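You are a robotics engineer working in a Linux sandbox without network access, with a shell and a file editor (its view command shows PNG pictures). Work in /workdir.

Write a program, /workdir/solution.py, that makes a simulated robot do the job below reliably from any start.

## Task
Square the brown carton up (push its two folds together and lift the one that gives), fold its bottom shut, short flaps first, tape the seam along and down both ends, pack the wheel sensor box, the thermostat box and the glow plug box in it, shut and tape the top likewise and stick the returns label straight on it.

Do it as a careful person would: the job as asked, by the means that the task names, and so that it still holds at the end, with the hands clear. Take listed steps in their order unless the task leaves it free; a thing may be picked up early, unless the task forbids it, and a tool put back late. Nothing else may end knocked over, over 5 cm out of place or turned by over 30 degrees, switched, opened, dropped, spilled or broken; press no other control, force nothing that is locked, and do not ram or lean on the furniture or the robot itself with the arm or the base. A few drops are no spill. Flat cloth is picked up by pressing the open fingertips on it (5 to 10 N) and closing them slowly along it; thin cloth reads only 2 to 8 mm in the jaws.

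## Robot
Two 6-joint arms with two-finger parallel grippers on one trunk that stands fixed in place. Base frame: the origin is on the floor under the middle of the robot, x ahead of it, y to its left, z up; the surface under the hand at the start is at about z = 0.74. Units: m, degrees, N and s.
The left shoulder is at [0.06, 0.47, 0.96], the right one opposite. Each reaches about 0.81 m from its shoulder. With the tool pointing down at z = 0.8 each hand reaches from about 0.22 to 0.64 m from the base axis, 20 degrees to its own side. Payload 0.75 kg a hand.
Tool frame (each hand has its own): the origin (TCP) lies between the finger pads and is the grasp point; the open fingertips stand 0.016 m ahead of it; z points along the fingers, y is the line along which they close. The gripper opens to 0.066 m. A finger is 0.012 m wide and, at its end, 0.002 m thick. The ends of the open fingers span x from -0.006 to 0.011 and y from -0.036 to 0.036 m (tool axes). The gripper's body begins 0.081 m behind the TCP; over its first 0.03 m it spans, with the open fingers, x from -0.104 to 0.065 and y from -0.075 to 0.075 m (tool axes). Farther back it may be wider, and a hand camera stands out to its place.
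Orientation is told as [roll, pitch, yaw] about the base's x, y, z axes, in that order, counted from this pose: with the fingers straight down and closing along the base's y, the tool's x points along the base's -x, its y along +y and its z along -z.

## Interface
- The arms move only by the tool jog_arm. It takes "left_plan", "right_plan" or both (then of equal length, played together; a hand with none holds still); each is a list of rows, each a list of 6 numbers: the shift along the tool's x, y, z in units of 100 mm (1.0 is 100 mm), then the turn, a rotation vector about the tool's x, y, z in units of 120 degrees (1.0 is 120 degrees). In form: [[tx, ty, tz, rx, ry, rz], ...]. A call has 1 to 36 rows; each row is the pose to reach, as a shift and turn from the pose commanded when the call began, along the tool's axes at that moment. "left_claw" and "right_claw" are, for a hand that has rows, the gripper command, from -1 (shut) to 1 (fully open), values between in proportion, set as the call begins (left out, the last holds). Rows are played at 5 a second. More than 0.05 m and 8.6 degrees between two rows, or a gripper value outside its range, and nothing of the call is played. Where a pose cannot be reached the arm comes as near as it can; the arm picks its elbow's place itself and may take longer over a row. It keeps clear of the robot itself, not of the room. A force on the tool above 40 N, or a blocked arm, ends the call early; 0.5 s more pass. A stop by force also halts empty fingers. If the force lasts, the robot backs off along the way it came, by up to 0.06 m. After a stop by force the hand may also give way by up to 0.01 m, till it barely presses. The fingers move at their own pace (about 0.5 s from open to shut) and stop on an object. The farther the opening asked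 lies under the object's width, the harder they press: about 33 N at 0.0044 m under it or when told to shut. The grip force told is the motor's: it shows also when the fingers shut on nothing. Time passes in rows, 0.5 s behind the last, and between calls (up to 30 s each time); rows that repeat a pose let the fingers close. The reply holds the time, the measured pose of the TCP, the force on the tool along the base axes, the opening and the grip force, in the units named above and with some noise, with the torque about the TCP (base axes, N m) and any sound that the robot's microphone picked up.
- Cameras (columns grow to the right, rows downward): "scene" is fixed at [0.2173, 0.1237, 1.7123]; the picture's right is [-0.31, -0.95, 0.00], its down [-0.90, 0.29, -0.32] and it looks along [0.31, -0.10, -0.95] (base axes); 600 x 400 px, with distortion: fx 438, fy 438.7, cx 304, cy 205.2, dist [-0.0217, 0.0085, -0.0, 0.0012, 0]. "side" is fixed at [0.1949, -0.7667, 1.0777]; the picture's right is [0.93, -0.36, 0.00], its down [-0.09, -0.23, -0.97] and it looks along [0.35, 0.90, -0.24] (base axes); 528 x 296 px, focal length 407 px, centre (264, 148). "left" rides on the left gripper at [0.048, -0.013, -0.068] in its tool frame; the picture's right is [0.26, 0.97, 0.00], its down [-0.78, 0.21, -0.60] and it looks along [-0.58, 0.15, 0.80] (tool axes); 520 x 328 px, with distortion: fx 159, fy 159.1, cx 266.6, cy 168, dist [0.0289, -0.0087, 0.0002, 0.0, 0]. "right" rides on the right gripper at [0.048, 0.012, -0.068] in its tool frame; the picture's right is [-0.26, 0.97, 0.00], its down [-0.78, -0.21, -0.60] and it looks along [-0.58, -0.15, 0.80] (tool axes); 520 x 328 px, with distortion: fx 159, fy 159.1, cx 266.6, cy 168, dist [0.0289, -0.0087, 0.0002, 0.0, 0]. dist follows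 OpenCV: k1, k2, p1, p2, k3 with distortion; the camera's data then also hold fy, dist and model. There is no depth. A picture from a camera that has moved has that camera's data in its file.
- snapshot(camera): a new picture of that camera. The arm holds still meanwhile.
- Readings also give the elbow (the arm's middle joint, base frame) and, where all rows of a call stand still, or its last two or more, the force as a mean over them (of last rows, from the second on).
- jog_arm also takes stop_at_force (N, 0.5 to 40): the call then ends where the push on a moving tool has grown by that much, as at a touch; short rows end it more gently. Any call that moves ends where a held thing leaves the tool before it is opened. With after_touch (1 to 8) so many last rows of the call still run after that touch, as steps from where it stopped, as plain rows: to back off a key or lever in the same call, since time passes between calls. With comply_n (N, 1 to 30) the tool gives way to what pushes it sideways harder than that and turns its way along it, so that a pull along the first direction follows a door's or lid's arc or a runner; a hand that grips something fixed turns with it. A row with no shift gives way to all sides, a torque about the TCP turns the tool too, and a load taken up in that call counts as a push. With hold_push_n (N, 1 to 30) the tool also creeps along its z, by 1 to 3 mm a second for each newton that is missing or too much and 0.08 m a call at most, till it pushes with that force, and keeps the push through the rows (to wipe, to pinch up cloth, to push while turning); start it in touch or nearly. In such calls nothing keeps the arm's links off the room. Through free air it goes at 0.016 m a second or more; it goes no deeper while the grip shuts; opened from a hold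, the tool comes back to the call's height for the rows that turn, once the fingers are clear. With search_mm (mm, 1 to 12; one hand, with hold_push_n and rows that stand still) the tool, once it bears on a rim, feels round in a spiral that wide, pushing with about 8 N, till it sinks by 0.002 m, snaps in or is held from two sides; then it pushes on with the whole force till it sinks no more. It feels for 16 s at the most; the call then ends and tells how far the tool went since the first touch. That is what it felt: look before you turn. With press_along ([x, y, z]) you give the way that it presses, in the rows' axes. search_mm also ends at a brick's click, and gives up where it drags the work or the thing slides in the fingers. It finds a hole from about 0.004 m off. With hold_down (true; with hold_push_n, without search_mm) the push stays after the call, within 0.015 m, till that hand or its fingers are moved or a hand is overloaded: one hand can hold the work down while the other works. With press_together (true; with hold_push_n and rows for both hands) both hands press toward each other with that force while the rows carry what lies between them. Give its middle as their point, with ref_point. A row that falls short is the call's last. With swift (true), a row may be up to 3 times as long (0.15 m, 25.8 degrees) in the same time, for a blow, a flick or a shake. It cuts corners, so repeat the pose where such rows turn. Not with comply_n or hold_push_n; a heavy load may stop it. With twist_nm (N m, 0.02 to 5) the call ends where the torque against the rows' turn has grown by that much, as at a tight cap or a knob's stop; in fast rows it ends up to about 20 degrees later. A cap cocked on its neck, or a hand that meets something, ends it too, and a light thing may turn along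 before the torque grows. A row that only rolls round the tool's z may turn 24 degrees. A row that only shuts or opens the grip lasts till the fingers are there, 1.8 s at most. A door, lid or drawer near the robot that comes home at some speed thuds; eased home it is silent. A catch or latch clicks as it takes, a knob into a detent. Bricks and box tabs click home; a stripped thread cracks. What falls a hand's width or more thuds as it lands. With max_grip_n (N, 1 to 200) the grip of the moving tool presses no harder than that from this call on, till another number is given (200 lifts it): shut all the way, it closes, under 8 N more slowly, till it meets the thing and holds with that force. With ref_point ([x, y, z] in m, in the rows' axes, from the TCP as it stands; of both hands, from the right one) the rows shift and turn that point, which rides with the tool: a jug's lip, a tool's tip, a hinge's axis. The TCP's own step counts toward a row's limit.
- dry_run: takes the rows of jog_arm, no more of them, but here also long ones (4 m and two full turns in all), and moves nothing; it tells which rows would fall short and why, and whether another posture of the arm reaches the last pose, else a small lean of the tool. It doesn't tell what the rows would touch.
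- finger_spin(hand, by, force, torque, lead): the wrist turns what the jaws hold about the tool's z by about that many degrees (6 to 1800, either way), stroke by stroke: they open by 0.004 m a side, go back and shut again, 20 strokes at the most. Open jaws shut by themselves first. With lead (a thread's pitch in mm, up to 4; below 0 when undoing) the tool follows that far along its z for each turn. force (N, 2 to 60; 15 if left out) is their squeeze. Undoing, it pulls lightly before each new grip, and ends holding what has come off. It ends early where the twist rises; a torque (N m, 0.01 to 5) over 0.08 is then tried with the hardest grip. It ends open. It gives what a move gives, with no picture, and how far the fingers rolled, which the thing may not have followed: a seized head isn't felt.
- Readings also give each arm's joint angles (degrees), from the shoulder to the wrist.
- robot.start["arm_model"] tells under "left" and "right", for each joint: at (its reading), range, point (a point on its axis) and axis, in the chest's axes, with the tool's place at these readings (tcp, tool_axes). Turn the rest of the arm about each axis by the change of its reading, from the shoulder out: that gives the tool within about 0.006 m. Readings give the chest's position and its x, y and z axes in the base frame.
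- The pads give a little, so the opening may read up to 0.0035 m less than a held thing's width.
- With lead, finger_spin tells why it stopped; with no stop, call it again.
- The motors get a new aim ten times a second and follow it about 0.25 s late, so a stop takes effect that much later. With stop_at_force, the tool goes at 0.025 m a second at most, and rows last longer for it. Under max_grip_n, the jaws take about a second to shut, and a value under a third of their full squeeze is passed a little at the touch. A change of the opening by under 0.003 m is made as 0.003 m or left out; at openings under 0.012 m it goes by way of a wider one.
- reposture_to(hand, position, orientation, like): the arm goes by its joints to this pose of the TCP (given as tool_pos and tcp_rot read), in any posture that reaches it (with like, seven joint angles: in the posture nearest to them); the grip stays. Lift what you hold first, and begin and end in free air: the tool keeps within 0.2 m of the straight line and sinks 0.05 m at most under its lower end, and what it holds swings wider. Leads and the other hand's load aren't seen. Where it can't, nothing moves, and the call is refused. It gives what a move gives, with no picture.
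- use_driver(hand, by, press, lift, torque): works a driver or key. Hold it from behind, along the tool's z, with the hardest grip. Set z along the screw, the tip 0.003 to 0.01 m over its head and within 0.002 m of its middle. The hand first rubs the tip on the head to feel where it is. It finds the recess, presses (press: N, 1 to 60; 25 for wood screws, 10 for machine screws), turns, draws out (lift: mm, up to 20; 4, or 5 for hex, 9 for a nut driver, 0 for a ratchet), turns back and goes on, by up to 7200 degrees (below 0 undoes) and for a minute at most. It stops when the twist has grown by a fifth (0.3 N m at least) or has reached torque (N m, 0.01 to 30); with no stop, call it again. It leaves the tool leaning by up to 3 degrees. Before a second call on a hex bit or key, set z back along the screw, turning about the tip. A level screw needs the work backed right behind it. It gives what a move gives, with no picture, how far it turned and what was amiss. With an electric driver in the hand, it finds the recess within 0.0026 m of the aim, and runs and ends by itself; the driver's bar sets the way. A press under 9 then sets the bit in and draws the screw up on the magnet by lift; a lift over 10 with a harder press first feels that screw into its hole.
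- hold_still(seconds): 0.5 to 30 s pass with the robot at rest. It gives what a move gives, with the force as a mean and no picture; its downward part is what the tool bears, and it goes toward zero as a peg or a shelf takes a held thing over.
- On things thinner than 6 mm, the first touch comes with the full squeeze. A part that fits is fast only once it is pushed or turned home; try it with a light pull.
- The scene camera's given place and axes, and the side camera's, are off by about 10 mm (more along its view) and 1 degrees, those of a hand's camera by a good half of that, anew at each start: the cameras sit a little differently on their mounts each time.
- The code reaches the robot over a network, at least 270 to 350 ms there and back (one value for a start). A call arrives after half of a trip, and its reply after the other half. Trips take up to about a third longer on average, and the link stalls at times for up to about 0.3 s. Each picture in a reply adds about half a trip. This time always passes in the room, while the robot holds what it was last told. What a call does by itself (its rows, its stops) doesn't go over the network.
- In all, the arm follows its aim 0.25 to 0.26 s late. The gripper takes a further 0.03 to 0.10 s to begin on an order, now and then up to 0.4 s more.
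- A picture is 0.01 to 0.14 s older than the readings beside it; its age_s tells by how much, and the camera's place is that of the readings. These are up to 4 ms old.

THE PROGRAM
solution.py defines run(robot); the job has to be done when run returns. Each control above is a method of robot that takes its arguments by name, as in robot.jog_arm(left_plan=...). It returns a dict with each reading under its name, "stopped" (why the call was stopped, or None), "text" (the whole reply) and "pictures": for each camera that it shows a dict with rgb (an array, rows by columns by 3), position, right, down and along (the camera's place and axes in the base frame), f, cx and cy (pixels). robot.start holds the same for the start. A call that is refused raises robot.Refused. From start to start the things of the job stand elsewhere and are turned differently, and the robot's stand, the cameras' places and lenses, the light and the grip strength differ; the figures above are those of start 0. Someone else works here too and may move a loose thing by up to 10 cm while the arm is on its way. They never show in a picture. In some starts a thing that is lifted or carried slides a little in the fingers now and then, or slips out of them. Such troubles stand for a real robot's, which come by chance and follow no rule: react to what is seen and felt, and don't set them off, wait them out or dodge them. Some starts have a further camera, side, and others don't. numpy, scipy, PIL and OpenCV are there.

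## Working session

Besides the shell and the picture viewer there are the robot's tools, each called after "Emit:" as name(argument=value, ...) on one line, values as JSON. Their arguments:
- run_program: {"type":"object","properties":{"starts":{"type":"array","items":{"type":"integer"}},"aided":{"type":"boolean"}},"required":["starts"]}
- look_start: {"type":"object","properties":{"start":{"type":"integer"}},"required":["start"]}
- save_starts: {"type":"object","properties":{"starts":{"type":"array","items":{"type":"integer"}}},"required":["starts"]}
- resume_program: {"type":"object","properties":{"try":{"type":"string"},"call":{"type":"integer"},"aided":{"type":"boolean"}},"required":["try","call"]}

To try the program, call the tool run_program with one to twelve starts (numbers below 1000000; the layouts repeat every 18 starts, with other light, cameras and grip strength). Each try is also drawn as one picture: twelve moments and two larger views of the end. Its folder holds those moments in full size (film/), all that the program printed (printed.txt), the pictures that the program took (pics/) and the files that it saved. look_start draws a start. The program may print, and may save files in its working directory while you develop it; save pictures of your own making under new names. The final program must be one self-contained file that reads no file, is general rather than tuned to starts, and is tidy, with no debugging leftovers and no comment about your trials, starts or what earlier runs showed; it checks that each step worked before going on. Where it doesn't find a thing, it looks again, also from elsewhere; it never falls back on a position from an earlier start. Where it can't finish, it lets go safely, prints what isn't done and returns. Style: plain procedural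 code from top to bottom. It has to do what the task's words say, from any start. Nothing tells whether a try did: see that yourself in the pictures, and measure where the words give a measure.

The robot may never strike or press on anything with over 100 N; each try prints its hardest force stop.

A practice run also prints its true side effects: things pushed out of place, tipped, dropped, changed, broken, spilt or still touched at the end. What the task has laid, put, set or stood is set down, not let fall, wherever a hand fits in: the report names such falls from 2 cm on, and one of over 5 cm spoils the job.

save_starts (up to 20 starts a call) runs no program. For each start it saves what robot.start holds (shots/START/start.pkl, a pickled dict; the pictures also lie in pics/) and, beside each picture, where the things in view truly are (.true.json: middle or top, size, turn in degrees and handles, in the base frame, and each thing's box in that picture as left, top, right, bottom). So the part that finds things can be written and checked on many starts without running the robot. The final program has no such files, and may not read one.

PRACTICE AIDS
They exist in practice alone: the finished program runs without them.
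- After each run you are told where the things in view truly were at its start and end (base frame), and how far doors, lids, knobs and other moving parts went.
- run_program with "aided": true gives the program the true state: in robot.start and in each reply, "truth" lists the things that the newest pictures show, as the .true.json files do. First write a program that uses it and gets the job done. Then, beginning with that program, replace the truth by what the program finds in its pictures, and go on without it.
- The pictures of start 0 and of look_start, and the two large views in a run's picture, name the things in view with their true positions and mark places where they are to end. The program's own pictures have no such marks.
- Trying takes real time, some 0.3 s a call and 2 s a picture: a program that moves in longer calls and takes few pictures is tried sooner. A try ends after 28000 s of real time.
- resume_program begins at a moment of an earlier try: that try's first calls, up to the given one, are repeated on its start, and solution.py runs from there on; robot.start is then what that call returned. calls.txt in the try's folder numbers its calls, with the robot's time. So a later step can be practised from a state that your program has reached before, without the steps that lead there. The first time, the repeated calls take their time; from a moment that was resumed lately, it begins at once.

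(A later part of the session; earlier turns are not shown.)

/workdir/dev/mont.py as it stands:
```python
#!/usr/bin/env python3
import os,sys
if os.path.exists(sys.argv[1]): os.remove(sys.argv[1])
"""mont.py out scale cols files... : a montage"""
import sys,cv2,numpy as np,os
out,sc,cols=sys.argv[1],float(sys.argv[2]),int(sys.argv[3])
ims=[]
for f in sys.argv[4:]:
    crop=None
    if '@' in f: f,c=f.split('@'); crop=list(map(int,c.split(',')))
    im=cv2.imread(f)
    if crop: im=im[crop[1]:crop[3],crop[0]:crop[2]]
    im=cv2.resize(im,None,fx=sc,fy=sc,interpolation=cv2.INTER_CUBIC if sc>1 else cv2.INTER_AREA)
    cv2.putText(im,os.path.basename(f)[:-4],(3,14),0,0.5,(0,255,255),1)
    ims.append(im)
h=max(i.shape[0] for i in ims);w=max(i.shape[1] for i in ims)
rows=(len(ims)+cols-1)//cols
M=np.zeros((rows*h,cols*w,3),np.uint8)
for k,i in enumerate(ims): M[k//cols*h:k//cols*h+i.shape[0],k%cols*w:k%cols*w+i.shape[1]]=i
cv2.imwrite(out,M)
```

```bash
cd /workdir && cat src/5_carton.py src/6_seal.py
```

```text
# ---------------------------------------------------------------- squaring and turning the carton

# Where the carton stands (x, y, yaw) while it is folded, taped, packed and labelled.
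WORK = (0.435, -0.05, 37)


def level_frame(state):
    """The carton's middle, and level axes with y along its seam."""
    return state[:3].copy(), spin(Z, state[YAW])


def upper_flaps():
    return FLAPS[round(cos(things["carton"].state[PITCH]))]


def sheared(state, angle):
    """The state of the lying carton once its short walls have swung to an angle."""
    other = state.copy()
    other[:3] += spin(Z, state[YAW])[:, 1] * WIDE / 2 * (cos(state[SHEAR]) - cos(angle))
    other[SHEAR] = angle
    return on_bench("carton", other)


def pin_pose(state, inward, height):
    """The left fingertips, flat, at the edge of the lying carton's lowest flap."""
    middle, axes = level_frame(sheared(state, 90))
    spot = vec(-LONG_HINGE - FLAP + inward, -0.035, BENCH + height - middle[2])
    return compose((middle, axes), tip_at(spot, pointing(-27, 43, -90), y=0.002))


def lifting_way(state, first, last, gap=0.0):
    """The right fingers' way as they push the right fold toward the left one and lift it."""
    middle, axes = level_frame(sheared(state, 90))
    way = []
    for angle in np.linspace(first, last, 1 + int(abs(last - first) / 4)):
        lean = np.interp(angle, (0, 20, 60, 90), (3, 15, 50, 55))
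        fold = spin(X, -angle) @ vec(np.interp(angle, (60, 90), (0, 0.035)), -0.167, -0.004)
        press = vec(0, np.interp(angle, (2, 15), (0.003, 0.015)), np.interp(angle, (2, 30), (0.01, 0.003)))
        spot = vec(-0.07, -0.123, -WIDE / 2) + fold + spin(X, -max(angle, 90 - lean)) @ (press - Z * gap)
        way.append(compose((middle, axes), tip_at(spot, pointing(90, 90 - lean), x=-0.006)))
    return way


def squaring_ways(state):
    beside = lifting_way(state, state[SHEAR], state[SHEAR], 0.016)
    return {"left": [pin_pose(state, -0.016, 0.04), pin_pose(state, -0.015, -0.003)],
            "right": [shifted(beside[0], Z * 0.06)] + beside + lifting_way(state, state[SHEAR], 133)[::5]}


def room_to_square(state):
    """How much room there is for the hands and for the flat carton itself."""
    middle, axes = level_frame(state)
    spots = middle + np.array(list(product(np.linspace(-0.137, 0.137, 9), np.linspace(-0.205, 0.205, 13), [0.01]))) @ axes.T
    return min(*[room(hand, way, 0, ("carton", *BOXES)) for hand, way in squaring_ways(state).items()],
               *[distance(spots, block).min() - 0.012 for name in ("gun", "feeder", "leaflet") for block in blocks(name)])


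def dragging_way(start, end, axes):
    """Fingertips press on a spot and drag it to another. They go a little beyond it, as the arm gives."""
    beyond = end + (end - start) * 0.01 / max(norm(end - start), 0.008)
    spots = [start + Z * 0.05, start - Z * 0.012, beyond - Z * 0.012, end - Z * 0.004, end + Z * 0.05]
    return [tip_at(spot, axes, x=0.006) for spot in spots]


def slide_flat():
    """Drag the flat carton to where there is room to square it."""
    state = things["carton"].state
    goals = [np.r_[x, y, state[2:YAW], yaw, state[SHEAR:]]
             for x, yaw, y in product((0.48, 0.47, 0.46), (0, -5, 3, -10, 6), np.arange(-0.03, 0.06, 0.02))]
    goal = max(goals, key=lambda goal: min(room_to_square(goal), 0.003))

    def plan():
        spots = {hand: [middle + axes @ vec(-0.02, 0.11 * SIDE[hand], 0.003) for middle, axes in map(level_frame, (state, goal))]
                 for hand in SIDE}
        return {hand: dragging_way(*spots[hand], pointing(-30 * SIDE[hand], 70)) for hand in SIDE}

    for _ in range(4):
        near = (abs(state - goal)[[0, 1, YAW]] < (0.012, 0.025, 4)).all()
        if state[SHEAR] > 10 or near and room_to_square(state) > -0.003:
            return
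        move(approach("carton", plan, 0.02, BOXES), step=0.008, free=True)
        state[:] = goal
        look("carton")
    raise Trouble("there is no room to square the carton")


def pin_lower_layer(state):
    """Feel for the bench, then set the left fingertips on the strip of the lowest flap that sticks out."""
    def height():
        position, axes = actual("left")
        return (position + axes @ vec(0, 0.002, 0.016))[2] - BENCH

    move({"left": pin_pose(state, -0.015, 0.01)}, step=0.01, free=True)
    move({"left": pin_pose(state, -0.015, -0.007)}, step=0.005)
    bench = height()
    move({"left": pin_pose(state, -0.016, bench + 0.009)}, free=True)
    move({"left": pin_pose(state, -0.01, bench + 0.0065)}, free=True)
    inward = 0.015 * (state[SHEAR] > 20)
    move({"left": [pin_pose(state, inward + x, bench + z) for x, z in ((0.004, 0.0065), (0.01, 0), (0.007, -0.012))]}, step=0.003)
    print("pin", round(bench * 1000, 1), round((height() - bench) * 1000, 1))


def square_up():
    """Push the right fold in against the pinned lower layer, lift it, and hold it past upright till it stays square."""
    state = things["carton"].state
    seek("carton", [sheared(state, angle) for angle in ((2,) if state[SHEAR] < 10 else (2, 45, 65, 85))])
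    slide_flat()
    ways = approach("carton", lambda: squaring_ways(state), 0, BOXES)
    start, farthest = state.copy(), 134.5 if state[SHEAR] < 75 else 138
    pin_lower_layer(start)
    try:
        move({"right": ways["right"][:2]}, step=0.01, free=True)
        state[:] = sheared(start, 90)
        move({"right": lifting_way(start, start[SHEAR], farthest)}, step=0.015)
        call("hold_still", seconds=20)
        move({"right": lifting_way(start, farthest, 70)}, free=True)
    finally:
        back = -level_frame(start)[1][:, 0]
        move({"left": [meant("left", back * x + Z * z) for x, z in ((0.005, 0.014), (0.022, 0.02), (0.035, 0.07))]},
             step=0.008, free=True)
    call("hold_still", seconds=3)
    look("carton", SIDE, [sheared(start, angle) for angle in (2, 70, 90)])
    if not 86 - job.failures < state[SHEAR] < 98:
        raise Trouble("the carton did not stay square")


def carton_way(x, y, pitch, yaw):
    """Poses that lift the carton just off the bench, turn it and set it down at a place."""
    start = things["carton"].state
    way, changing = [pose_of(start)], [0, 1, PITCH, YAW]
    for share in np.linspace(0, 1, 10):
        state = start.copy()
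        state[changing] += ((x, y, pitch, yaw) - start[changing]) * np.clip(share * vec(1.2, 1.5, 1, 1.5) - [0.2, 0, 0, 0], 0, 1)
        way.append(shifted(pose_of(on_bench("carton", state)), Z * 0.014))
    return way + [shifted(way[-1], -Z * 0.015)]


def flap_hold(hand, dip, roll):
    """In the carton's axes, the pose that has the tip of an open short flap between the jaws."""
    state = things["carton"].state
    end = 1 if state[FLAPS[-1][0]] > 45 else -1
    flap = carton_blocks(state)[FLAPS[end][hand == "right"] - SHEAR - 1]
    return flap.middle + Z * end * (FLAP / 2 - 0.013), spin(Y, -state[PITCH]) @ pointing(0, dip, roll)


def carry(x, y, pitch, yaw):
    """Take the carton by its open short flaps and stand it at a place, those flaps up."""
    state = things["carton"].state
    leans = list(product((0, 180), (68, 80, 55) if pitch == state[PITCH] else (22, 14, 30)))

    def carrying_way(hand, roll, dip):
        way = [compose(pose, flap_hold(hand, dip, roll)) for pose in carton_way(x, y, pitch, yaw)]
        return [shifted(way[0], pointing(state[YAW], dip + 20)[:, 2] * -0.055), *way,
                (way[-1][0] + Z * 0.045, pointing(yaw, 68, roll))]

    def plan():
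        return {hand: roomiest(hand, [carrying_way(hand, *lean) for lean in leans], 0.04) for hand in SIDE}

    ways = approach("carton", plan, 0.04)
    move({hand: way[:2] for hand, way in ways.items()}, step=0.01)
    try:
        grip(SIDE, 15, 0.0005, 0.008)
        move({hand: way[2:-2] for hand, way in ways.items()}, step=0.014)
        move({hand: way[-2] for hand, way in ways.items()}, step=0.005)
        state[:] = on_bench("carton", [x, y, 0, 0, pitch, yaw, *state[SHEAR:]])
    finally:
        set_jaws(SIDE, 0.03)
    move({hand: way[-1] for hand, way in ways.items()}, step=0.01, free=True)
    look("carton", SIDE)


def stand_up(pitch):
    """Bring the carton from lying, with open flaps toward the robot, to standing at the working place."""
    state = things["carton"].state
    if state[PITCH] != pitch:
        carry(0.41, 0, pitch, 0)
    to_work()


def shove(x, y, yaw):
    """Slide the standing carton to a place, two opposite corners of it between the open jaws."""
    state = things["carton"].state
    dips = (50, 65, 35) if state[upper_flaps()].min() > 45 else (33,)

    def shoving_way(hand, diagonal, dip):
        out = vec(diagonal, 1, 0) * SIDE[hand]
        at = tip_at(out * vec(FLANK - 0.022, END - 0.022, 0) + Z * 0.03, pointing(heading(-out), dip), -0.006)
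        near = [shifted(at, out * 0.02 + Z * 0.04), shifted(at, out * 0.015)]
        start, end = level_frame(state), (vec(x, y, state[2]), spin(Z, yaw))
        return [*[compose(start, pose) for pose in near], *[compose(blend(start, end, k / 4), at) for k in range(5)],
                *[compose(end, pose) for pose in near[::-1]]]

    def plan():
        options = [{hand: roomiest(hand, [shoving_way(hand, diagonal, dip) for dip in dips], 0.066) for hand in SIDE}
                   for diagonal in (1, -1)]
        return max(options, key=lambda ways: min(0, *[room(hand, way, 0.066) for hand, way in ways.items()]))

    move(approach("carton", plan, 0.066), step=0.008, turn=3, free=True)
    state[[0, 1, YAW]] = x, y, yaw
    look("carton", SIDE)


def to_work():
    state = things["carton"].state
    for _ in range(3):
        if norm(state[:2] - WORK[:2]) < 0.02 and abs(state[YAW] - WORK[2]) < 6:
            return
        if state[upper_flaps()].max() < 20:
            carry(*WORK[:2], state[PITCH], WORK[2])
        else:
            shove(*WORK)
    raise Trouble("the carton does not get to the working place")


def lay_down():
    """Take the carton, its bottom up, between the fingertips of both hands and lay it with its open top toward the robot."""
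    state = things["carton"].state

    def squeeze(hand, depth):
        axes = pointing(-90 * SIDE[hand], 8 * (hand == "right"))
        spot = tip_at(vec(-0.042, SIDE[hand] * (END + BOARD / 2 - depth), 0.012), axes)
        return compose((np.zeros(3), spin(Y, -180)), spot)

    def plan():
        way = carton_way(0.48, 0.03, 270, 0)
        return {hand: [compose(way[0], squeeze(hand, -0.025))] + [compose(pose, squeeze(hand, 0.0055)) for pose in way]
                + [compose(way[-1], squeeze(hand, -0.025))] for hand in SIDE}

    shove(0.43, 0, 15)
    ways = approach("carton", plan, 0.045)
    move({hand: way[:2] for hand, way in ways.items()}, step=0.005)
    move({hand: way[2:-2] for hand, way in ways.items()}, step=0.012)
    move({hand: way[-2:] for hand, way in ways.items()}, step=0.006, free=True)
    state[:] = on_bench("carton", [0.48, 0.03, 0, 0, 270, 0, *state[SHEAR:]])
    look("carton")
# ---------------------------------------------------------------- folding and taping

GUN_GRIP = vec(0.182, 0.033, 0.007), spin(Z, 180)


def at_carton(spot, axes, x=0.0):
    """The tool pose with the fingertips at a spot, all in the carton's level axes."""
    return compose(level_frame(things["carton"].state), tip_at(spot, axes, x))


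def beside_flap(hinge, angle, radius, gap):
    """A spot outside a flap that is folded in by an angle."""
    out = unit(hinge * [1, 1, 0])
    return hinge + (Z * cos(angle) - out * sin(angle)) * radius + (out * cos(angle) + Z * sin(angle)) * gap


def fold_short_flaps():
    """Fold both short flaps far in and hold them there, so that they spring back only to level."""
    def push(hand, angle, gap=0.002):
        spot = beside_flap(vec(0, END * SIDE[hand], SHORT_HINGE), angle, np.interp(angle, (90, 135), (0.06, 0.04)), gap)
        axes = pointing(-90 if hand == "left" else 60, np.interp(angle, (0, 90, 150), (55, 60, 75)))
        return at_carton(spot + X * 0.015 * (hand == "right"), axes, np.interp(angle, (30, 60), (-0.006, 0.006)))

    def plan():
        return {hand: [push(hand, 0, 0.03)] + [push(hand, angle) for angle in range(0, 161, 5)] for hand in SIDE}

    seek("carton")
    to_work()
    move(approach("carton", plan, 0, BOXES))
    call("hold_still", seconds=12)
    move({hand: [push(hand, angle) for angle in range(150, 49, -10)] + [push(hand, 40, 0.06)] for hand in SIDE}, free=True)
    state, flaps = things["carton"].state, upper_flaps()[:2]
    state[flaps] = 93
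    scan_flaps(look("carton", SIDE), flaps)
    if state[flaps].min() < 84:
        raise Trouble("a short flap springs up again")


def fold_long_flaps():
    """Fold both long flaps shut, the nearer one ahead, so that the open left hand ends up holding down both."""
    def push(hand, angle, gap=0.0):
        gap += np.interp(angle, (0, 90), (0.002, -0.003))
        if hand == "left":
            spot = beside_flap(vec(FLANK, 0, LONG_HINGE), angle, 0.063, gap) + vec(-0.024, 0.07, 0)
            return at_carton(spot, pointing(-90, 50), 0.006)
        spot = beside_flap(vec(-FLANK, 0, LONG_HINGE), np.interp(angle, (0, 20, 55), (0, 20, 90)),
                           np.interp(angle, (30, 55), (0.063, 0.04)), gap + 0.004)
        return at_carton(spot + Y * 0.07, pointing(0, 45))

    def plan():
        return {hand: [shifted(push(hand, 0, 0.02), Z * 0.05), push(hand, 0, 0.02)]
                + [push(hand, angle) for angle in range(0, 91, 5)] for hand in SIDE}

    state = things["carton"].state
    set_jaws(["left"], 0.048)
    set_jaws(["right"], 0)
    move(approach("carton", plan, None))
    state[upper_flaps()] = 90
    move({"left": push("left", 90, -0.007)}, step=0.004)
    move({"right": [push("right", 90, 0.02), push("right", 20, 0.05)]}, step=0.01, free=True)


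def raising_path(gun, lean=0):
    """Postures that grip the lying gun and tip it up on its roller, the wrist bending in the arm's own plane."""
    start, axes = compose(gun, GUN_GRIP)
    across = unit(np.cross(Z, start - shoulder("right")))
    foot = (vec(0, 0, 0.029) - GUN_GRIP[0]) @ GUN_GRIP[1]
    way = []
    for share in np.linspace(lean / 64, 1, 13):
        turned = spin(across, -64 * share) @ axes @ spin(Z, 35 * min(1, 1.2 * share))
        position = gun[0] + Z * (0.011 * sin(64 * share) - 0.029) - turned @ foot
        way.append((position - across * (across @ (position - start)), turned))
    way += [shifted(way[-1], Z * height) for height in (0.01, 0.02, 0.04, 0.06, 0.08, 0.1)]
    return postures_along("right", way, posture_near("right", way[0], vec(0, 30, 70, 0, 80, 0)))


def gun_way(gun, lean=0):
    """The way down to the lying gun's handle, with the hand leaning toward the robot."""
    position, axes = compose(gun, GUN_GRIP)
    axes = spin(gun[1][:, 0], -lean) @ axes
    return [(position - axes[:, 2] * 0.05, axes), (position, axes)]


def take_gun():
    def plan():
        return {"right": roomiest("right", [gun_way(place("gun"), lean) for lean in range(0, 41, 8)], 0.05, ["gun"])}

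    way = approach("gun", plan, 0.05)["right"]
    job.gun_home = place("gun")
    move({"right": way}, step=0.008)
    grip(["right"], 200, 0.017, 0.034)
    hold("right", "gun", 3)
    set_pose(things["gun"].state, inverse(GUN_GRIP))
    path = raising_path(job.gun_home, norm(turn_between(way[1][1], gun_way(job.gun_home)[1][1])))
    swing("right", path[:13])
    arm["right"].weight = 5
    swing("right", path[13:])
    settle("right")


def put_gun_back():
    """Lay the gun where it lay, or as near to there as the upright hand reaches."""
    homes = [shifted(job.gun_home, -X * nearer) for nearer in np.arange(0, 0.15, 0.005)]
    home = max(homes, key=lambda home: room("right", gun_way(home), 0.05) > 0)
    path = raising_path(home)
    travel("right", path[-1])
    swing("right", path[:11:-1])
    arm["right"].weight = 3
    swing("right", path[11::-1])
    unhold("gun")
    set_pose(things["gun"].state, home)
    set_jaws(["right"], 0.045)
    move({"right": meant("right", Z * 0.06)}, free=True)
    look("gun", ["right"])


def roller_pose(y, z, facing, pitch, force, gap=0.0):
    """The tool pose that has the gun's roller press on a spot along the seam or under it.

    facing is the way that the carton faces there, pitch that of the handle, both about the axis across the seam.
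    """
    normal, handle = vec(0, sin(facing), cos(facing)), vec(0, cos(pitch), sin(pitch))
    roller = vec(0, y, LID + z) + normal * (ROLLER + gap)
    position, axes = compose((roller, np.c_[handle, np.cross(X, handle), X]), inverse(pose_of(things["gun"].state)))
    give, twist = normal * force * vec(0, 0.0014, 0.001), np.cross(roller - position, normal * force) * 5
    return compose(level_frame(things["carton"].state), (position - give, spin(-twist) @ axes))


def draw_tape(tail):
    """Roll tape up one end, along the seam and down the other end, and cut it there."""
    def roll(*stops, **options):
        move({"right": [roller_pose(*stop) for stop in stops]}, step=0.006, turn=3, **options)

    def steadying_pose(height):
        return at_carton(vec(0.07, 0.06, LID + height), pointing(-152, 48), 0.006)

    end = END + BOARD / 2
    begin_way("right", [roller_pose(-end, 0.03, -90, 95, 0, 0.03), roller_pose(-end, -tail, -90, 95, 0, 0.015)])
    look_in_hand("gun", look("carton", ["left"]))
    roll((-end, 0, -90, 95, 0, 0.025), (-end, -tail - 0.004, -90, 95, 0, 0.015), (-end, -tail, -90, 95, 0, 0.009), free=True)
    link.heard = ""
    roll((-end, -tail, -90, 95, 5), (-end, 0, -90, 95, 5), (-end, 0, -80, 92, 0, 0.003), (-end, 0, -40, 88, 0, 0.005),
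         (-end + 0.012, 0, 0, 85, 0, 0.004), (-end + 0.014, 0, 0, 85, 15), (-0.03, 0, 0, 80, 15))
    if "rip" not in link.heard:
        raise Trouble("the tape does not take hold")
    move({"left": meant("left", Z * 0.03)}, free=True)
    move({"left": steadying_pose(0.02)}, jaws=0)
    move({"left": steadying_pose(-0.012)}, step=0.005)
    roll((end, 0, 0, 78, 15), (end, 0, 45, 75, 0), (end, 0, 80, 60, 0, 0.004), (end, -0.015, 90, 30, 0, 0.004))
    roll((end, -0.015, 90, 30, 6), (end, -tail, 90, 30, 6))
    roll(*[(end, -tail, 90, pitch, 4) for pitch in (40, 50, 65)], (end, -tail, 90, 55, 0, 0.04))
    move({"right": [roller_pose(end, 0.05, 90, 50, 0, 0.04), roller_pose(-end - 0.08, 0.05, 90, 80, 0)]}, free=True)
    move({"left": meant("left", Z * 0.04)}, free=True)


def tape_share(views, spots, facing):
    """The share of some spots, given in the carton's level axes, at which a view shows tape."""
    middle, axes = level_frame(things["carton"].state)
    points = middle + spots @ axes.T
    seen = [sample(view.shows["orange"], project(view, points)) for view in views
            if (eye(view)[0] - points[0]) @ axes @ facing > 0.02]
    return np.max(seen, axis=0).mean()


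def check_tape():
    """Look at the seam and at both ends."""
    for hand, side in SIDE.items():
        ways = [[at_carton(vec(0, 0.155 * side, 0.05), pointing(-90 * side - turn, dip))]
                for turn, dip in product((0, 15, -15), (80, 65, 95))]
        begin_way(hand, roomiest(hand, ways, 0.066, ()), 0.066, ())
    views = look("carton", SIDE)
    shares = [tape_share(views, np.linspace((0.008, -0.115, LID), (0.008, 0.115, LID), 40), Z)]
    shares += [tape_share(views, np.linspace((0, s * END, LID - 0.005), (0, s * END, LID - 0.04), 10), s * Y) for s in (1, -1)]
    print("tape", np.round(shares, 2))
    if min(shares) < 0.9:
        raise Trouble("the tape does not lie all along the seam and down both ends")


def seal():
    """Shut the long flaps of the carton's upper end and tape them."""
    state, flaps = things["carton"].state, upper_flaps()[2:]
    if state[flaps].max() > 45:
        clear_away()
        seek("gun")
        scan_flaps([snapshot("scene")], flaps)
    fold_long_flaps()
    take_gun()
    draw_tape(0.058 if state[PITCH] == 180 else 0.047)
    put_gun_back()
    check_tape()
```

```bash
cd /workdir && cat src/7_pack.py src/8_job.py; sed -i "s#078_start44/s161#078_start44/s159#" solution.py; ls runs/078_start44/s15*
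```

```text
# ---------------------------------------------------------------- packing

FLOOR = BENCH + 2 * BOARD
# For each box in turn: its place across the carton, its tilt, and how far above the floor it is let go.
SLOTS = [(-0.028, 17, 0.002), (0.028, -17, 0.002), (0.003, 0, 0.007)]


def box_opening(name):
    return min(BOXES[name][1][1] + 0.016, 0.066)


def picking_way(name):
    """The best way to come down on a box, and the room that it has."""
    state, height = things[name].state, BOXES[name][1][2]
    poses = [(state[:3] + Z * (height / 2 - 0.004), pointing(state[YAW] + turn, 70)) for turn in (0, 180)]
    ways = [[shifted(pose, Z * 0.055), pose] for pose in poses]
    return max([(way, room("left", way, box_opening(name), [name])) for way in ways], key=lambda pair: pair[1])


def freeing_shift(name):
    """The shortest shift that brings a box to where the hand has reach and room to take it."""
    state, own = things[name].state, blocks(name)[0]
    rim = own.middle + (np.array(list(product(np.linspace(-1, 1, 7), (-1, 0, 1), [0]))) * own.half) @ own.axes.T
    others = [block for other in things if other != name for block in blocks(other)]
    for far, turn in product((0.03, 0.06, 0.09, 0.13, 0.18), range(0, 360, 30)):
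        shift = spin(Z, state[YAW] + turn) @ X * far
        clear = np.min([distance(rim + np.linspace(0 * X, shift, 9)[:, None], block).min(axis=1) for block in others], axis=0)
        state[:3] = own.middle + shift
        good = clear.min() > min(clear[0] - 0.001, 0.005) and state[0] > min(own.middle[0], 0.37) and picking_way(name)[1] > 0.008
        state[:3] = own.middle
        if good:
            return shift
    raise Trouble(f"there is no way to get at the {name}")


def drag_box(name):
    state = things[name].state

    def plan():
        shift = freeing_shift(name)
        spot = state[:3] + Z * BOXES[name][1][2] / 2 - unit(shift) * 0.006
        ways = [dragging_way(spot, spot + shift, pointing(heading(spot - shoulder("left")) + turn, dip))
                for turn, dip in product((0, 30, -30), (60, 80, 50, 40))]
        return {"left": roomiest("left", ways, 0.015, [name])}

    move(approach(name, plan, 0.015), step=0.008, free=True)
    state[:3] += freeing_shift(name)


def take_box(name):
    for _ in range(5):
        way, space = picking_way(name)
        if space < 0.001:
            drag_box(name)
        else:
            begin_way("left", way, box_opening(name), [name])
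        look(name, ["left"])
        way, space = picking_way(name)
        if space > -0.001 and alike(way[0], meant("left")):
            move({"left": way}, step=0.008, jaws=box_opening(name))
            grip(["left"], 14, BOXES[name][1][1] - 0.006, BOXES[name][1][1] + 0.004)
            hold("left", name, 1)
            move({"left": shifted(way[0], Z * 0.02)}, free=True)
            return
    raise Trouble(f"the {name} cannot be taken")


def entering_way(pose):
    """The way into the open carton, down to a pose."""
    seam = level_frame(things["carton"].state)[1][:, 1]
    return [shifted(pose, Z * (BENCH + height - pose[0][2]) + seam * back) for height, back in ((0.25, 0.05), (0.16, 0))] + [pose]


def spread_boxes(width):
    """Push the two packed boxes to the long walls with the backs of the fingers."""
    way = entering_way(at_carton(Z * -0.027, pointing(-90, 70)))
    begin_way("left", way, 0, ("carton", *BOXES))
    move({"left": way}, step=0.012)
    set_jaws(["left"], width + 0.003, pause=4)
    move({"left": way[1::-1]}, jaws=0.045, free=True)
    for name, side in zip(job.placed, (-1, 1)):
        things[name].state[:3] += level_frame(things["carton"].state)[1][:, 0] * side * 0.03


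def pack(name):
    """Set a box down in the carton, along the seam and clear of where the short flaps swing."""
    across, tilt, lift = SLOTS[len(job.placed)]
    state, size = things[name].state, BOXES[name][1]

    def plan():
        middle, axes = level_frame(things["carton"].state)
        spot = middle * [1, 1, 0] + axes[:, 0] * (across - sin(tilt) * (size[2] / 2 - 0.004))
        spot[2] = FLOOR + lift + (size[2] * cos(tilt) + size[1] * abs(sin(tilt))) / 2
        poses = [compose((spot, axes @ spin(Y, tilt) @ spin(Z, turn)), inverse(pose_of(state))) for turn in (90, -90)]
        return {"left": entering_way(min(poses, key=lambda pose: pose[1][:, 2] @ axes[:, 1]))}

    if not things[name].holder:
        seek("carton")
        to_work()
        rest("right")
        if len(job.placed) == 2:
            spread_boxes(size[1])
        seek(name)
        take_box(name)
    approach("carton", plan, None, BOXES)
    look_in_hand(name, [])
    way = plan()["left"]
    move({"left": way}, step=0.012)
    unhold(name)
    set_jaws(["left"], size[1] + 0.01)
    move({"left": way[1::-1]}, step=0.015, free=True)
    state[2:YAW] = FLOOR + size[2] / 2, 0, 0
    if not locate([snapshot("left")], name, [state.copy()], (0.06, 0.06, 30), 0.35):
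        raise Trouble(f"the {name} is not seen in the carton")
    job.placed.append(name)


# ---------------------------------------------------------------- the label

def take_label():
    """Pinch the label where it sticks out of the feeder, and draw it off."""
    def plan():
        ways = []
        for azimuth in (90, 100, 70, 50):
            out = max(-0.03 * cos(azimuth), 0.016 * cos(azimuth)) + 0.002 * job.failures
            pose = vec(-0.047 - out, -0.032, 0), pointing(azimuth, 12, 90)
            shifts = [vec(-0.004, -0.04, 0.004), vec(0, -0.012, 0), 0 * X, vec(-0.004, 0, 0.004), vec(0, 0, 0.04), vec(0.04, 0, 0.11)]
            ways.append([compose(place("label"), shifted(pose, shift)) for shift in shifts])
        return {"right": roomiest("right", ways, 0.03, ("label", "feeder"))}

    seek("label")
    way = approach("label", plan, 0.03, ["feeder"])["right"]
    move({"right": way[:2]}, step=0.008, free=True)
    move({"right": way[2]}, step=0.005)
    grip(["right"], 200, -1, 0.004)
    hold("right", "label", 0)
    move({"right": way[3:]}, step=0.008, free=True)


def stick_label():
    """Lay the label on the nearer top flap, along the seam, and press it on all over."""
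    def lay(height, aside=0.0):
        pose = vec(-0.042 - aside, -min(height, 0.04)**2 / 0.22, LID + height), spin(Z, -90)
        return compose(compose(level_frame(things["carton"].state), pose), pinch)

    def press(y, height):
        return at_carton(vec(-0.04, y, LID + height), pointing(-135, 52), 0.006)

    if not things["label"].holder:
        rest("left")
        take_label()
    state = things["label"].state
    pinch = inverse(pose_of(state))
    approach("carton", lambda: {"right": [lay(0.1), lay(0.011)]}, None)
    move({"right": lay(0.06)}, free=True)
    move({"right": [lay(height) for height in (0.04, 0.03, 0.02, 0.011)]}, step=0.004)
    unhold("label")
    job.placed.append("label")
    state[2:YAW] = BENCH + 2 * LID, 0, 0
    begin_way("left", [press(-0.035, 0.04), press(0, 0)], 0, ("carton", "label"))
    move({"left": [press(-0.035, -0.012), press(-0.035, 0.012), press(0, 0.015), press(0, -0.012)]}, step=0.008)
    move({"right": lay(0.015)}, jaws=0.013, pause=3)
    move({"right": [lay(0.015, 0.04), lay(0.05, 0.08)]}, step=0.004, free=True)
    move({"left": press(0, 0.03)}, step=0.008, free=True)
    rest("right")
    set_jaws(["left"], 0.03)
    move({"left": [at_carton(vec(-0.042, y, LID + height), pointing(-90, 55), 0.006)
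                   for y in np.linspace(-0.05, 0.05, 7) for height in (0.012, -0.01, 0.012)]}, step=0.008, free=True)
    move({"left": meant("left", Z * 0.06)}, jaws=0.066, free=True)
    look("carton", ["left"])
    look("label", ["left"])
    if abs(wrap(state[YAW] - things["carton"].state[YAW], 90)) > 5:
        print("The label is stuck on, but askew.")
# ---------------------------------------------------------------- the job

def turned_states(*pitches):
    state = things["carton"].state
    return [on_bench("carton", [*state[:PITCH], pitch, *state[YAW:]]) for pitch in pitches]


def stand_bottom_up():
    seek("carton", turned_states(90, 180))
    stand_up(180)


def turn_over():
    seek("carton", turned_states(180, 270, 360))
    if things["carton"].state[PITCH] == 180:
        lay_down()
    stand_up(360)


def clear_away():
    for hand in SIDE:
        rest(hand)


TRIES = 4
STEPS = [("finding the things", survey),
         ("squaring the carton", square_up),
         ("standing it bottom up", stand_bottom_up),
         ("folding the bottom's short flaps", fold_short_flaps),
         ("shutting and taping the bottom", seal),
         ("turning the carton over", turn_over),
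         *[(f"packing the {name}", partial(pack, name)) for name in BOXES],
         ("folding the top's short flaps", fold_short_flaps),
         ("shutting and taping the top", seal),
         ("sticking the label on", stick_label),
         ("taking the hands clear", clear_away)]


def back_off():
    """After trouble, note what the hands have lost, take the empty ones away and put the gun back."""
    for name, held in things.items():
        if held.holder and name != "label" and opening(held.holder) < 0.01:
            unhold(name)
            held.state[2:YAW] = AREAS[name][0][2:YAW]
    for hand in SIDE:
        if not len(arm[hand].held):
            withdraw(hand)
    if "gun" in things and things["gun"].holder:
        put_gun_back()


def attempt(title, action):
    """Do something, and tell whether it worked."""
    try:
        action()
    except (Trouble, link.robot.Refused) as trouble:
        print(f"Trouble while {title}: {trouble}.")
        return False
    return True


def work_through(steps):
    for index, (title, step) in enumerate(steps):
        for job.failures in range(TRIES):
            if attempt(title, step):
                break
            attempt("backing off", back_off)
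        else:
            print("Not done:", ", ".join(title for title, _ in steps[index:]))
            return
    print("The carton is packed, taped and labelled.")


def run(robot):
    link.robot = robot
    link.now.update(robot.start)
    for hand in SIDE:
        settle(hand)
    work_through(STEPS)
runs/078_start44/s157_scene.pkl
runs/078_start44/s157_scene.png
runs/078_start44/s158_left.pkl
runs/078_start44/s158_left.png
runs/078_start44/s159_right.pkl
runs/078_start44/s159_right.png
```

Emit:
resume_program(try="078_start44", call=159, aided=true)

```text
start 44: the program ran to its end; ended at 460 s after 33 calls; force stops 0; side effects: returns carton back bottom is still touched; returns carton front bottom is still touched; returns gun is still touched; picture: runs/083_start44/film.png
truly, at the start (base frame, m): wheel sensor box middle [0.354, 0.37, 0.758], turned -91.0 degrees; brown carton inside top [0.429, 0.171, 0.828], turned -88.0 degrees; thermostat box middle [0.605, 0.369, 0.76], turned 118.0 degrees; glow plug box middle [0.477, 0.395, 0.754], turned 152.0 degrees; returns label middle [0.416, -0.338, 0.815], turned -116.0 degrees; brown carton back bottom flap middle [0.384, -0.001, 0.752], turned to 0.0 degrees (shut 90.0, open 0.0); brown carton right bottom flap middle [0.389, -0.036, 0.745], turned to -0.0 degrees (shut 90.0, open 0.0); brown carton back wall middle [0.478, 0.002, 0.752], turned to 178.0 degrees (shut 90.0, open 0.0); brown carton right wall middle [0.479, -0.033, 0.745], turned to 2.0 degrees (shut 90.0, open 0.0); brown carton front bottom flap middle [0.379, 0.169, 0.742], turned to 0.0 degrees (shut 90.0, open 0.0); brown carton left bottom flap middle [0.382, 0.204, 0.749], turned to 0.0 degrees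 (shut 90.0, open 0.0); brown carton back top flap middle [0.572, 0.005, 0.752], turned to 0.0 degrees (shut 90.0, open 0.0); brown carton left wall middle [0.472, 0.207, 0.749], turned to 2.0 degrees (shut 90.0, open 0.0); brown carton right top flap middle [0.569, -0.03, 0.745], turned to -0.0 degrees (shut 90.0, open 0.0); brown carton front top flap middle [0.567, 0.175, 0.742], turned to 0.0 degrees (shut 90.0, open 0.0); brown carton left top flap middle [0.562, 0.21, 0.749], turned to 0.0 degrees (shut 90.0, open 0.0)
truly, at the end (base frame, m): brown carton middle [0.355, -0.112, 0.875], turned -51.0 degrees; wheel sensor box middle [0.354, 0.37, 0.758], turned -91.0 degrees; brown carton inside top [0.422, -0.057, 0.92], turned -51.0 degrees; thermostat box middle [0.605, 0.369, 0.76], turned 118.0 degrees; glow plug box middle [0.477, 0.395, 0.754], turned 152.0 degrees; returns label middle [0.416, -0.338, 0.815], turned -116.0 degrees; brown carton left bottom flap middle [0.373, 0.0, 0.92], turned to 93.6 degrees (shut 90.0, open 0.0); red tape gun middle [0.462, -0.105, 1.089], turned -41.0 degrees; brown carton back bottom flap middle [0.46, -0.035, 0.927], turned to 90.3 degrees (shut 90.0, open 0.0); brown carton left wall middle [0.347, 0.035, 0.876], turned to 87.7 degrees (shut 90.0, open 0.0); brown carton front bottom flap middle [0.388, -0.085, 0.926], turned to 90.3 degrees (shut 90.0, open 0.0); brown carton back wall middle [0.493, -0.007, 0.876], turned to 92.3 degrees (shut 90.0, open 0.0); brown carton right bottom flap middle [0.475, -0.12, 0.923], turned to 90.0 degrees (shut 90.0, open 0.0); brown carton left top flap middle [0.348, 0.035, 0.786], turned to -0.0 degrees (shut 90.0, open 0.0); brown carton back top flap middle [0.495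, -0.006, 0.783], turned to -1.3 degrees (shut 90.0, open 0.0); brown carton right wall middle [0.501, -0.154, 0.876], turned to 87.7 degrees (shut 90.0, open 0.0)
truly, parts that move: brown carton back bottom flap turns from 90 (shut) to 0 (open) degrees: 0 at the start, 0 to 90.3 on the way, 90.3 at the end; brown carton right bottom flap turns from 90 (shut) to 0 (open) degrees: -0 at the start, -0.5 to 146.7 on the way, 90 at the end; brown carton back wall turns from 90 (shut) to 0 (open) degrees: 178 at the start, 45.5 to 178 on the way, 92.3 at the end; brown carton right wall turns from 90 (shut) to 0 (open) degrees: 2 at the start, 2 to 134.5 on the way, 87.7 at the end; brown carton front bottom flap turns from 90 (shut) to 0 (open) degrees: 0 at the start, 0 to 90.3 on the way, 90.3 at the end; brown carton left bottom flap turns from 90 (shut) to 0 (open) degrees: 0 at the start, -0.8 to 153.6 on the way, 93.6 at the end; brown carton back top flap turns from 90 (shut) to 0 (open) degrees: 0 at the start, -2.5 to 0.4 on the way, -1.3 at the end; brown carton left wall turns from 90 (shut) to 0 (open) degrees: 2 at the start, 2 to 134.5 on the way, 87.7 at the end
```

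```bash
cd /workdir && cat dev/lg.sh; cat dev/h.py; cat dev/ed.py; cat dev/mk.sh; cat dev/tails.py
```

```text
#!/bin/bash
# lg.sh RUN_startN FROM TO [all]: compact log between two calls
for f in /workdir/runs/$1*/log.txt; do echo "# $f" | sed 's/.workdir.runs.//'; awk -v a=${2:-0} -v b=${3:-9999} '{n=substr($1,2)+0; if(n>=a&&n<=b)print}' $f | grep -E "${4:-^\[[0-9]+\] [a-zA-Z=]|^\[[0-9]+\]    [0-9 ]|heard|stopped}" | grep -v "Not done\|rip$" | sed 's/ 0\/0\/0\/0//g; s/ [?0]\/[?0]\/[?0]\/[?0]//g; s/ [?90]*\/[?90]*\/[?90]*\/[?90]*\( \|$\)/\1/g; s/  */ /g; s/ | true (?,?,?) ? ? ? ?/ |/; s/ [0-9]s$//; s/look //; s/ box//' | cut -c1-190; done
"""dev harness: executes src/*.py in this namespace, adds truth helpers"""
import glob,pickle,os,sys,copy,traceback,time
for _f in sorted(glob.glob('/workdir/src/*.py')): exec(compile(open(_f).read(),_f,'exec'))
np.set_printoptions(precision=4,suppress=True,linewidth=200)
V=vec
D=SimpleNamespace(n=0,truth={},seen=[],mock=False,robot=None)
def fmt(v,k=1000): return '('+','.join(f'{x*k:.0f}' for x in v)+')'
def dump():
    return dict(n=D.n,truth=D.truth,seen=D.seen,now={k:v for k,v in link.now.items() if k not in('pictures','truth')},arm=arm,scene_fix=scene_fix,
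        things={k:{**vars(t),'shape':None} for k,t in things.items()},job=globals().get('job'))
def restore(st):
    D.n=st['n'];link.now.update(st['now']);D.truth=st['truth'];D.seen=st['seen'];arm.update(st['arm']);scene_fix[:]=st['scene_fix'];things.clear()
    for k,t in st['things'].items(): things[k]=SimpleNamespace(**{**t,'shape':SHAPES[k]})
    if st.get('job'): vars(job).update(vars(st['job']))
class Still:
    def __init__(s,pic): s.pic=pic
    def snapshot(s,camera): return dict(pictures={camera:s.pic},text='')
def load(f,state=False,shrink=1):
    """a saved snapshot as a view"""
    d=pickle.load(open(f[:-4]+'.pkl','rb'));keep=link.robot
    if state: restore(d)
    link.now.update(d.get('now') or d['r']);pic={**d['pic'],'rgb':cv2.imread(f[:-4]+'.png')[:,:,::-1]}
    link.robot=Still(pic);v=snapshot(f[:-4].split('_')[-1],shrink);link.robot=keep;v.rgb=cv2.resize(pic['rgb'],v.lab.shape[1::-1],interpolation=cv2.INTER_AREA);v.name=f[-14:-4];v.truth=d['truth'];return v
def draw(v,names=None,sc=1,crop=None):
    im=cv2.resize((v.rgb[:,:,::-1]+(1-v.free[...,None])*V(40,0,0)).clip(0,255).astype(np.uint8),None,fx=sc,fy=sc,interpolation=cv2.INTER_CUBIC);P=[]
    for n in names or things:
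        m=match(v,n,2)
        for p,b in zip((m.pixels+.5)*sc-.5,m.belief): P.append(p);cv2.circle(im,(int(p[0]*8),int(p[1]*8)),6,(0,255,0) if b>.5 else (255,0,255),-1,cv2.LINE_AA,3)
    if crop:
        c=(np.min(P,0)+np.max(P,0))/2 if P else V(*im.shape[1::-1])/2;im=cv2.getRectSubPix(im,crop,tuple(c.round()+.5))
    cv2.putText(im,v.name,(3,12),0,.4,(0,255,255),1);return im
def sheet(ims,cols=3,out='/workdir/v/a.png'):
    h=max(i.shape[0] for i in ims);w=max(i.shape[1] for i in ims);M=np.zeros((-(-len(ims)//cols)*h,cols*w,3),np.uint8)
    for k,i in enumerate(ims): M[k//cols*h:k//cols*h+i.shape[0],k%cols*w:k%cols*w+i.shape[1]]=i
    cv2.imwrite(out,M)
def why(hand,poses,all=False):
    q=None;L=[]
    for i,p in enumerate(poses):
        ps=postures(hand,p)
        if not ps: L.append((-1,i,'out of reach',fmt(p[0]),round(norm(p[0]-p[1]@LINKS[5]-shoulder(hand)),3)));continue
        q=ps[0] if q is None else posture_near(hand,p,q)
        N=gapnames();g=gaps(hand,q[None])[0]+[n.startswith(('carton','bench','other')) for n in N]
        L.append((min(g.min(),min((q-LOW).min()-4,(HIGH-q).min()-4,q[2]-22,abs(q[4])-5)/100),i,fmt(p[0]),fmt(q,1),N[g.argmin()],round(g.min(),3)))
    for l in L if all else [min(L)]: print('  ',*l[1:])
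def gapnames(): return [n+str(i) for n in [*FIXTURES,*[n for n in things if not things[n].holder]] for i,b in enumerate(blocks(n))]+['base','other']
def true_state(truth,like):
    """carton state from a truth list (nan where unseen)"""
    T={t['name']:t for t in truth};s=np.full(15,np.nan)
    W=[n for n in T if n.endswith(' wall')];F=[n for n in T if 'flap' in n and('front' in n or 'back' in n)]
    for i,(e,f) in enumerate(product(('bottom','top'),('left','right','back','front'))): s[7+i]=T.get(f'brown carton {f} {e} flap',{}).get('now',np.nan)
    if W: s[6]=a=T[W[0]]['now'] if 'back' not in W[0] else 180-T[W[0]]['now']
    if W and F:
        u=-unit(V(*T[W[0]]['axis']));n=F[0];d=unit(V(*T[n]['axis']))*(1 if ('front' in n)==('bottom' in n) else -1)
        e=unit(np.cross(u,d));d=np.cross(e,u);C=[V(*T[n]['centre'])+k*(e*(.0018+.085*sin(a))-d*.085*cos(a)) for n,k in(('brown carton',1),('brown carton back wall',-1)) if n in T]
        C+=[V(*T[n]['centre'])-k*(d*(.12+.0018*sin(a))+e*.0018*cos(a)) for n,k in(('brown carton left wall',1),('brown carton right wall',-1)) if n in T]
        s[:3]=np.mean(C,0);s[5]=heading(d)-90;s[3]=np.degrees(np.arcsin(d[2]));l=u@spin(Z,s[5]);s[4]=np.degrees(np.arctan2(l[0],l[2]))
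        s[4:6]=like[4:6]+wrap(s[4:6]-like[4:6])
    return s
def fs(s): return (fmt(s[:3])+' '+' '.join(f'{x+.01:.0f}' for x in s[3:7])+' '+' '.join('/'.join(f'{x+.01:.0f}' for x in s[k]) for k in FLAPS.values())).replace('nan','?').replace('-0','0')
import glob
def rep(old,new,count=1):
    hits=[(f,open(f).read()) for f in sorted(glob.glob('/workdir/src/*.py'))]
    hits=[(f,s) for f,s in hits if old in s]
    n=sum(s.count(old) for f,s in hits)
    assert n==count or (count is None and n),(n,old)
    for f,s in hits: open(f,'w').write(s.replace(old,new))
def func(name,new):
    """replace a top-level function"""
    import re
    for f in sorted(glob.glob('/workdir/src/*.py')):
        s=open(f).read();m=re.search(rf'^def {name}\(.*?(?=^\n\n\S|\Z)',s,re.S|re.M)
        if m:
            open(f,'w').write(s[:m.start()]+(new.strip('\n')+'\n'+s[m.end():] if new else s[m.end()+2:]));return
    raise KeyError(name)
#!/bin/bash
export OMP_NUM_THREADS=1; cd /workdir/dev
printf '%s\n' "$@" | xargs -P2 -I{} sh -c 'python3 mock.py {} > /tmp/mk_{} 2>&1'
python3 - "$@" <<'PY'
import sys
G={}
for i in sys.argv[1:]:
    G.setdefault('\n'.join(l[:150] for l in open('/tmp/mk_'+i).read().splitlines()[1:] if not l.startswith(('pin','tape','Not done','calls')))[-1500:].replace('The carton is packed, taped and labelled.','OK'),[]).append(i)
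for k,v in G.items(): print('--',*v,k)
PY
"""rectified end walls and top at each tape check"""
exec(open('/workdir/dev/h.py').read())
import re
def rect(v,f,n):
    m,a=level_frame(things['carton'].state);return sample(np.float32(v.rgb),project(v,m+f(*np.meshgrid(np.linspace(-.06,.06,100),np.linspace(0,1,n)))@a.T))
I=[]
for pat in sys.argv[1:]:
  for d in sorted(glob.glob(f'/workdir/runs/{pat}*')):
    for n,t in re.findall(r'\[(\d+)\] tape (.*)',open(d+'/log.txt').read()):
        n=int(n);l=load(f'{d}/s{n-1:03d}_left.png');r=load(f'{d}/s{n:03d}_right.png',True);sc=load(f'{d}/s{n-2:03d}_scene.png');polish([sc,l,r],'carton');C=[]
        for v,s in((l,1),(r,-1)):
            im=rect(v,lambda x,k:np.dstack([x,0*x+s*(END+.002),LID-k*.1]),84);C.append((im*150/np.median(im[...,0])).clip(0,255))
        im=np.uint8(np.vstack(C))[:,:,::-1].copy();cv2.putText(im,d.split('start')[1]+f' {n}',(2,80),0,.4,(255,255,255),1);im[84]=0;im[:,0]=0;I.append(im)
sheet(I,12)
```

```bash
cd /workdir && bash dev/lg.sh 083 0 9999 '^\[[0-9]+\] (R|in hand|look)'; ls runs/083_start44/*.png
```

```text
# 083_start44/log.txt
[161] carton sl 0.78 (425,-59,877) 0 180 39 88 1/0/1/0 | true (424,-59,876) 0 179 39 88 94/90/90/90 0/?/-1/11
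[162] in hand gun (2,0,-5) (0,-8,-0) (588,-215,1089) 15 | true-est (-0,-0,0) yaw -2 tilt 82
[164] R (-124,-58) (-90, 95, 0, 0.009) M [-0. -0.14 0.15] roller (-1,-145,-61) gun ('(0,-0,-1)', 90) carton (-0,-0,-1) (-0,-0,-0) o 0.0217 
[166] R (-124,-58) (-90, 95, 2.5) M [-0.4 0.15 -0.02] roller (-1,-135,-57) gun ('(0,-1,-1)', 91) carton (-0,-0,-1) (-0,-0,-0) o 0.0217 
[168] R (-124,-43) (-90, 95, 2.5) M [-0.37 -0.18 -0.05] roller (0,-135,-42) gun ('(-1,-1,-1)', 91) carton (-1,0,-1) (-0,-0,-0) o 0.0217 
[170] R (-124,-58) (-90, 95, 5) M [-0.64 0.33 -0.14] roller (2,-130,-54) gun ('(-0,-2,-1)', 91) carton (-0,-0,-1) (-0,-0,-0) o 0.0217 
[172] R (-124,-43) (-90, 95, 5) M [-0.62 -0.16 -0.11] roller (1,-130,-40) gun ('(-1,-2,-1)', 91) carton (-1,0,-1) (-0,-0,-0) o 0.0217 
[176] R (-124,-43) (-90, 95, 7) M [-0.72 -0.18 -0.14] roller (0,-123,-39) gun ('(-0,-4,-0)', 91) carton (-1,0,-1) (-0,-0,-0) o 0.0222 
[178] R (-124,-58) (-90, 95, 9) M [-0.79 0.3 -0.24] roller (1,-116,-50) gun ('(-0,-5,-1)', 91) carton (-0,-0,-1) (-0,-0,-0) o 0.023 
[180] R (-124,-43) (-90, 95, 9) M [-0.71 -0.22 -0.1 ] roller (-0,-115,-37) gun ('(-1,-6,-1)', 91) carton (-1,0,-1) (-0,-0,-0) o 0.023 
[182] R (-124,-58) (-90, 95, 11) M [-0.78 0.24 -0.21] roller (2,-108,-48) gun ('(-1,-7,-1)', 91) carton (-0,-0,-1) (-0,-0,-0) o 0.0235 
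[184] R (-124,-43) (-90, 95, 11) M [-0.75 -0.17 -0.09] roller (1,-107,-34) gun ('(-1,-7,-1)', 91) carton (-1,0,-1) (-0,-0,-0) o 0.0235 
runs/083_start44/film.png
runs/083_start44/s160_scene.png
runs/083_start44/s161_left.png
runs/083_start44/s162_right.png
runs/083_start44/s164_scene.png
runs/083_start44/s166_scene.png
runs/083_start44/s168_scene.png
runs/083_start44/s170_scene.png
runs/083_start44/s172_scene.png
runs/083_start44/s174_scene.png
runs/083_start44/s176_scene.png
runs/083_start44/s178_scene.png
runs/083_start44/s180_scene.png
runs/083_start44/s182_scene.png
runs/083_start44/s184_scene.png
runs/083_start44/s186_scene.png
runs/083_start44/s188_scene.png
runs/083_start44/s190_scene.png
runs/083_start44/s191_left.png
runs/083_start44/s192_right.png
```

```bash
cd /workdir && grep -E "^\[[0-9]+\] R" runs/083_start44/log.txt | cut -c1-200 | sed -n '6p;12,20p'; python3 dev/mont.py v/a.png 1 3 runs/083_start44/s184_scene.png@150,50,550,350 runs/083_start44/s190_scene.png@150,50,550,350 runs/083_start44/s192_right.png; ls runs/083_start44/film
```

```text
[174] R (-124,-58) (-90, 95, 7) M [-0.77  0.18 -0.12] roller (2,-123,-52) gun ('(-1,-4,-1)', 91) carton (-0,-0,-1) (-0,-0,-0) o 0.0222 heard: rip
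[186] R (-124,-20) (-90, 95, 11) M [-0.81 -0.18 -0.1 ] roller (1,-107,-12) gun ('(-1,-8,-0)', 91) carton (-1,0,-1) (-0,-0,-0) o 0.0235 heard: rip
[188] R (-124,0) (-90, 95, 11) M [-0.75 -0.13 -0.11] roller (0,-107,10) gun ('(-1,-6,4)', 92) carton (-1,0,-1) (-0,-0,-0) o 0.0235 heard: rip
[192] R (-30,0) (0, 80, 15) M [-0.2   0.24  0.07] roller (6,-36,17) gun ('(-1,-1,-4)', 92) carton (-1,0,-1) (-0,-0,-0) o 0.0217 heard: rip, rip
00_0s.png
01_31s.png
02_75s.png
03_100s.png
04_159s.png
05_219s.png
06_311s.png
07_394s.png
08_432s.png
09_440s.png
10_450s.png
11_460s.png
```

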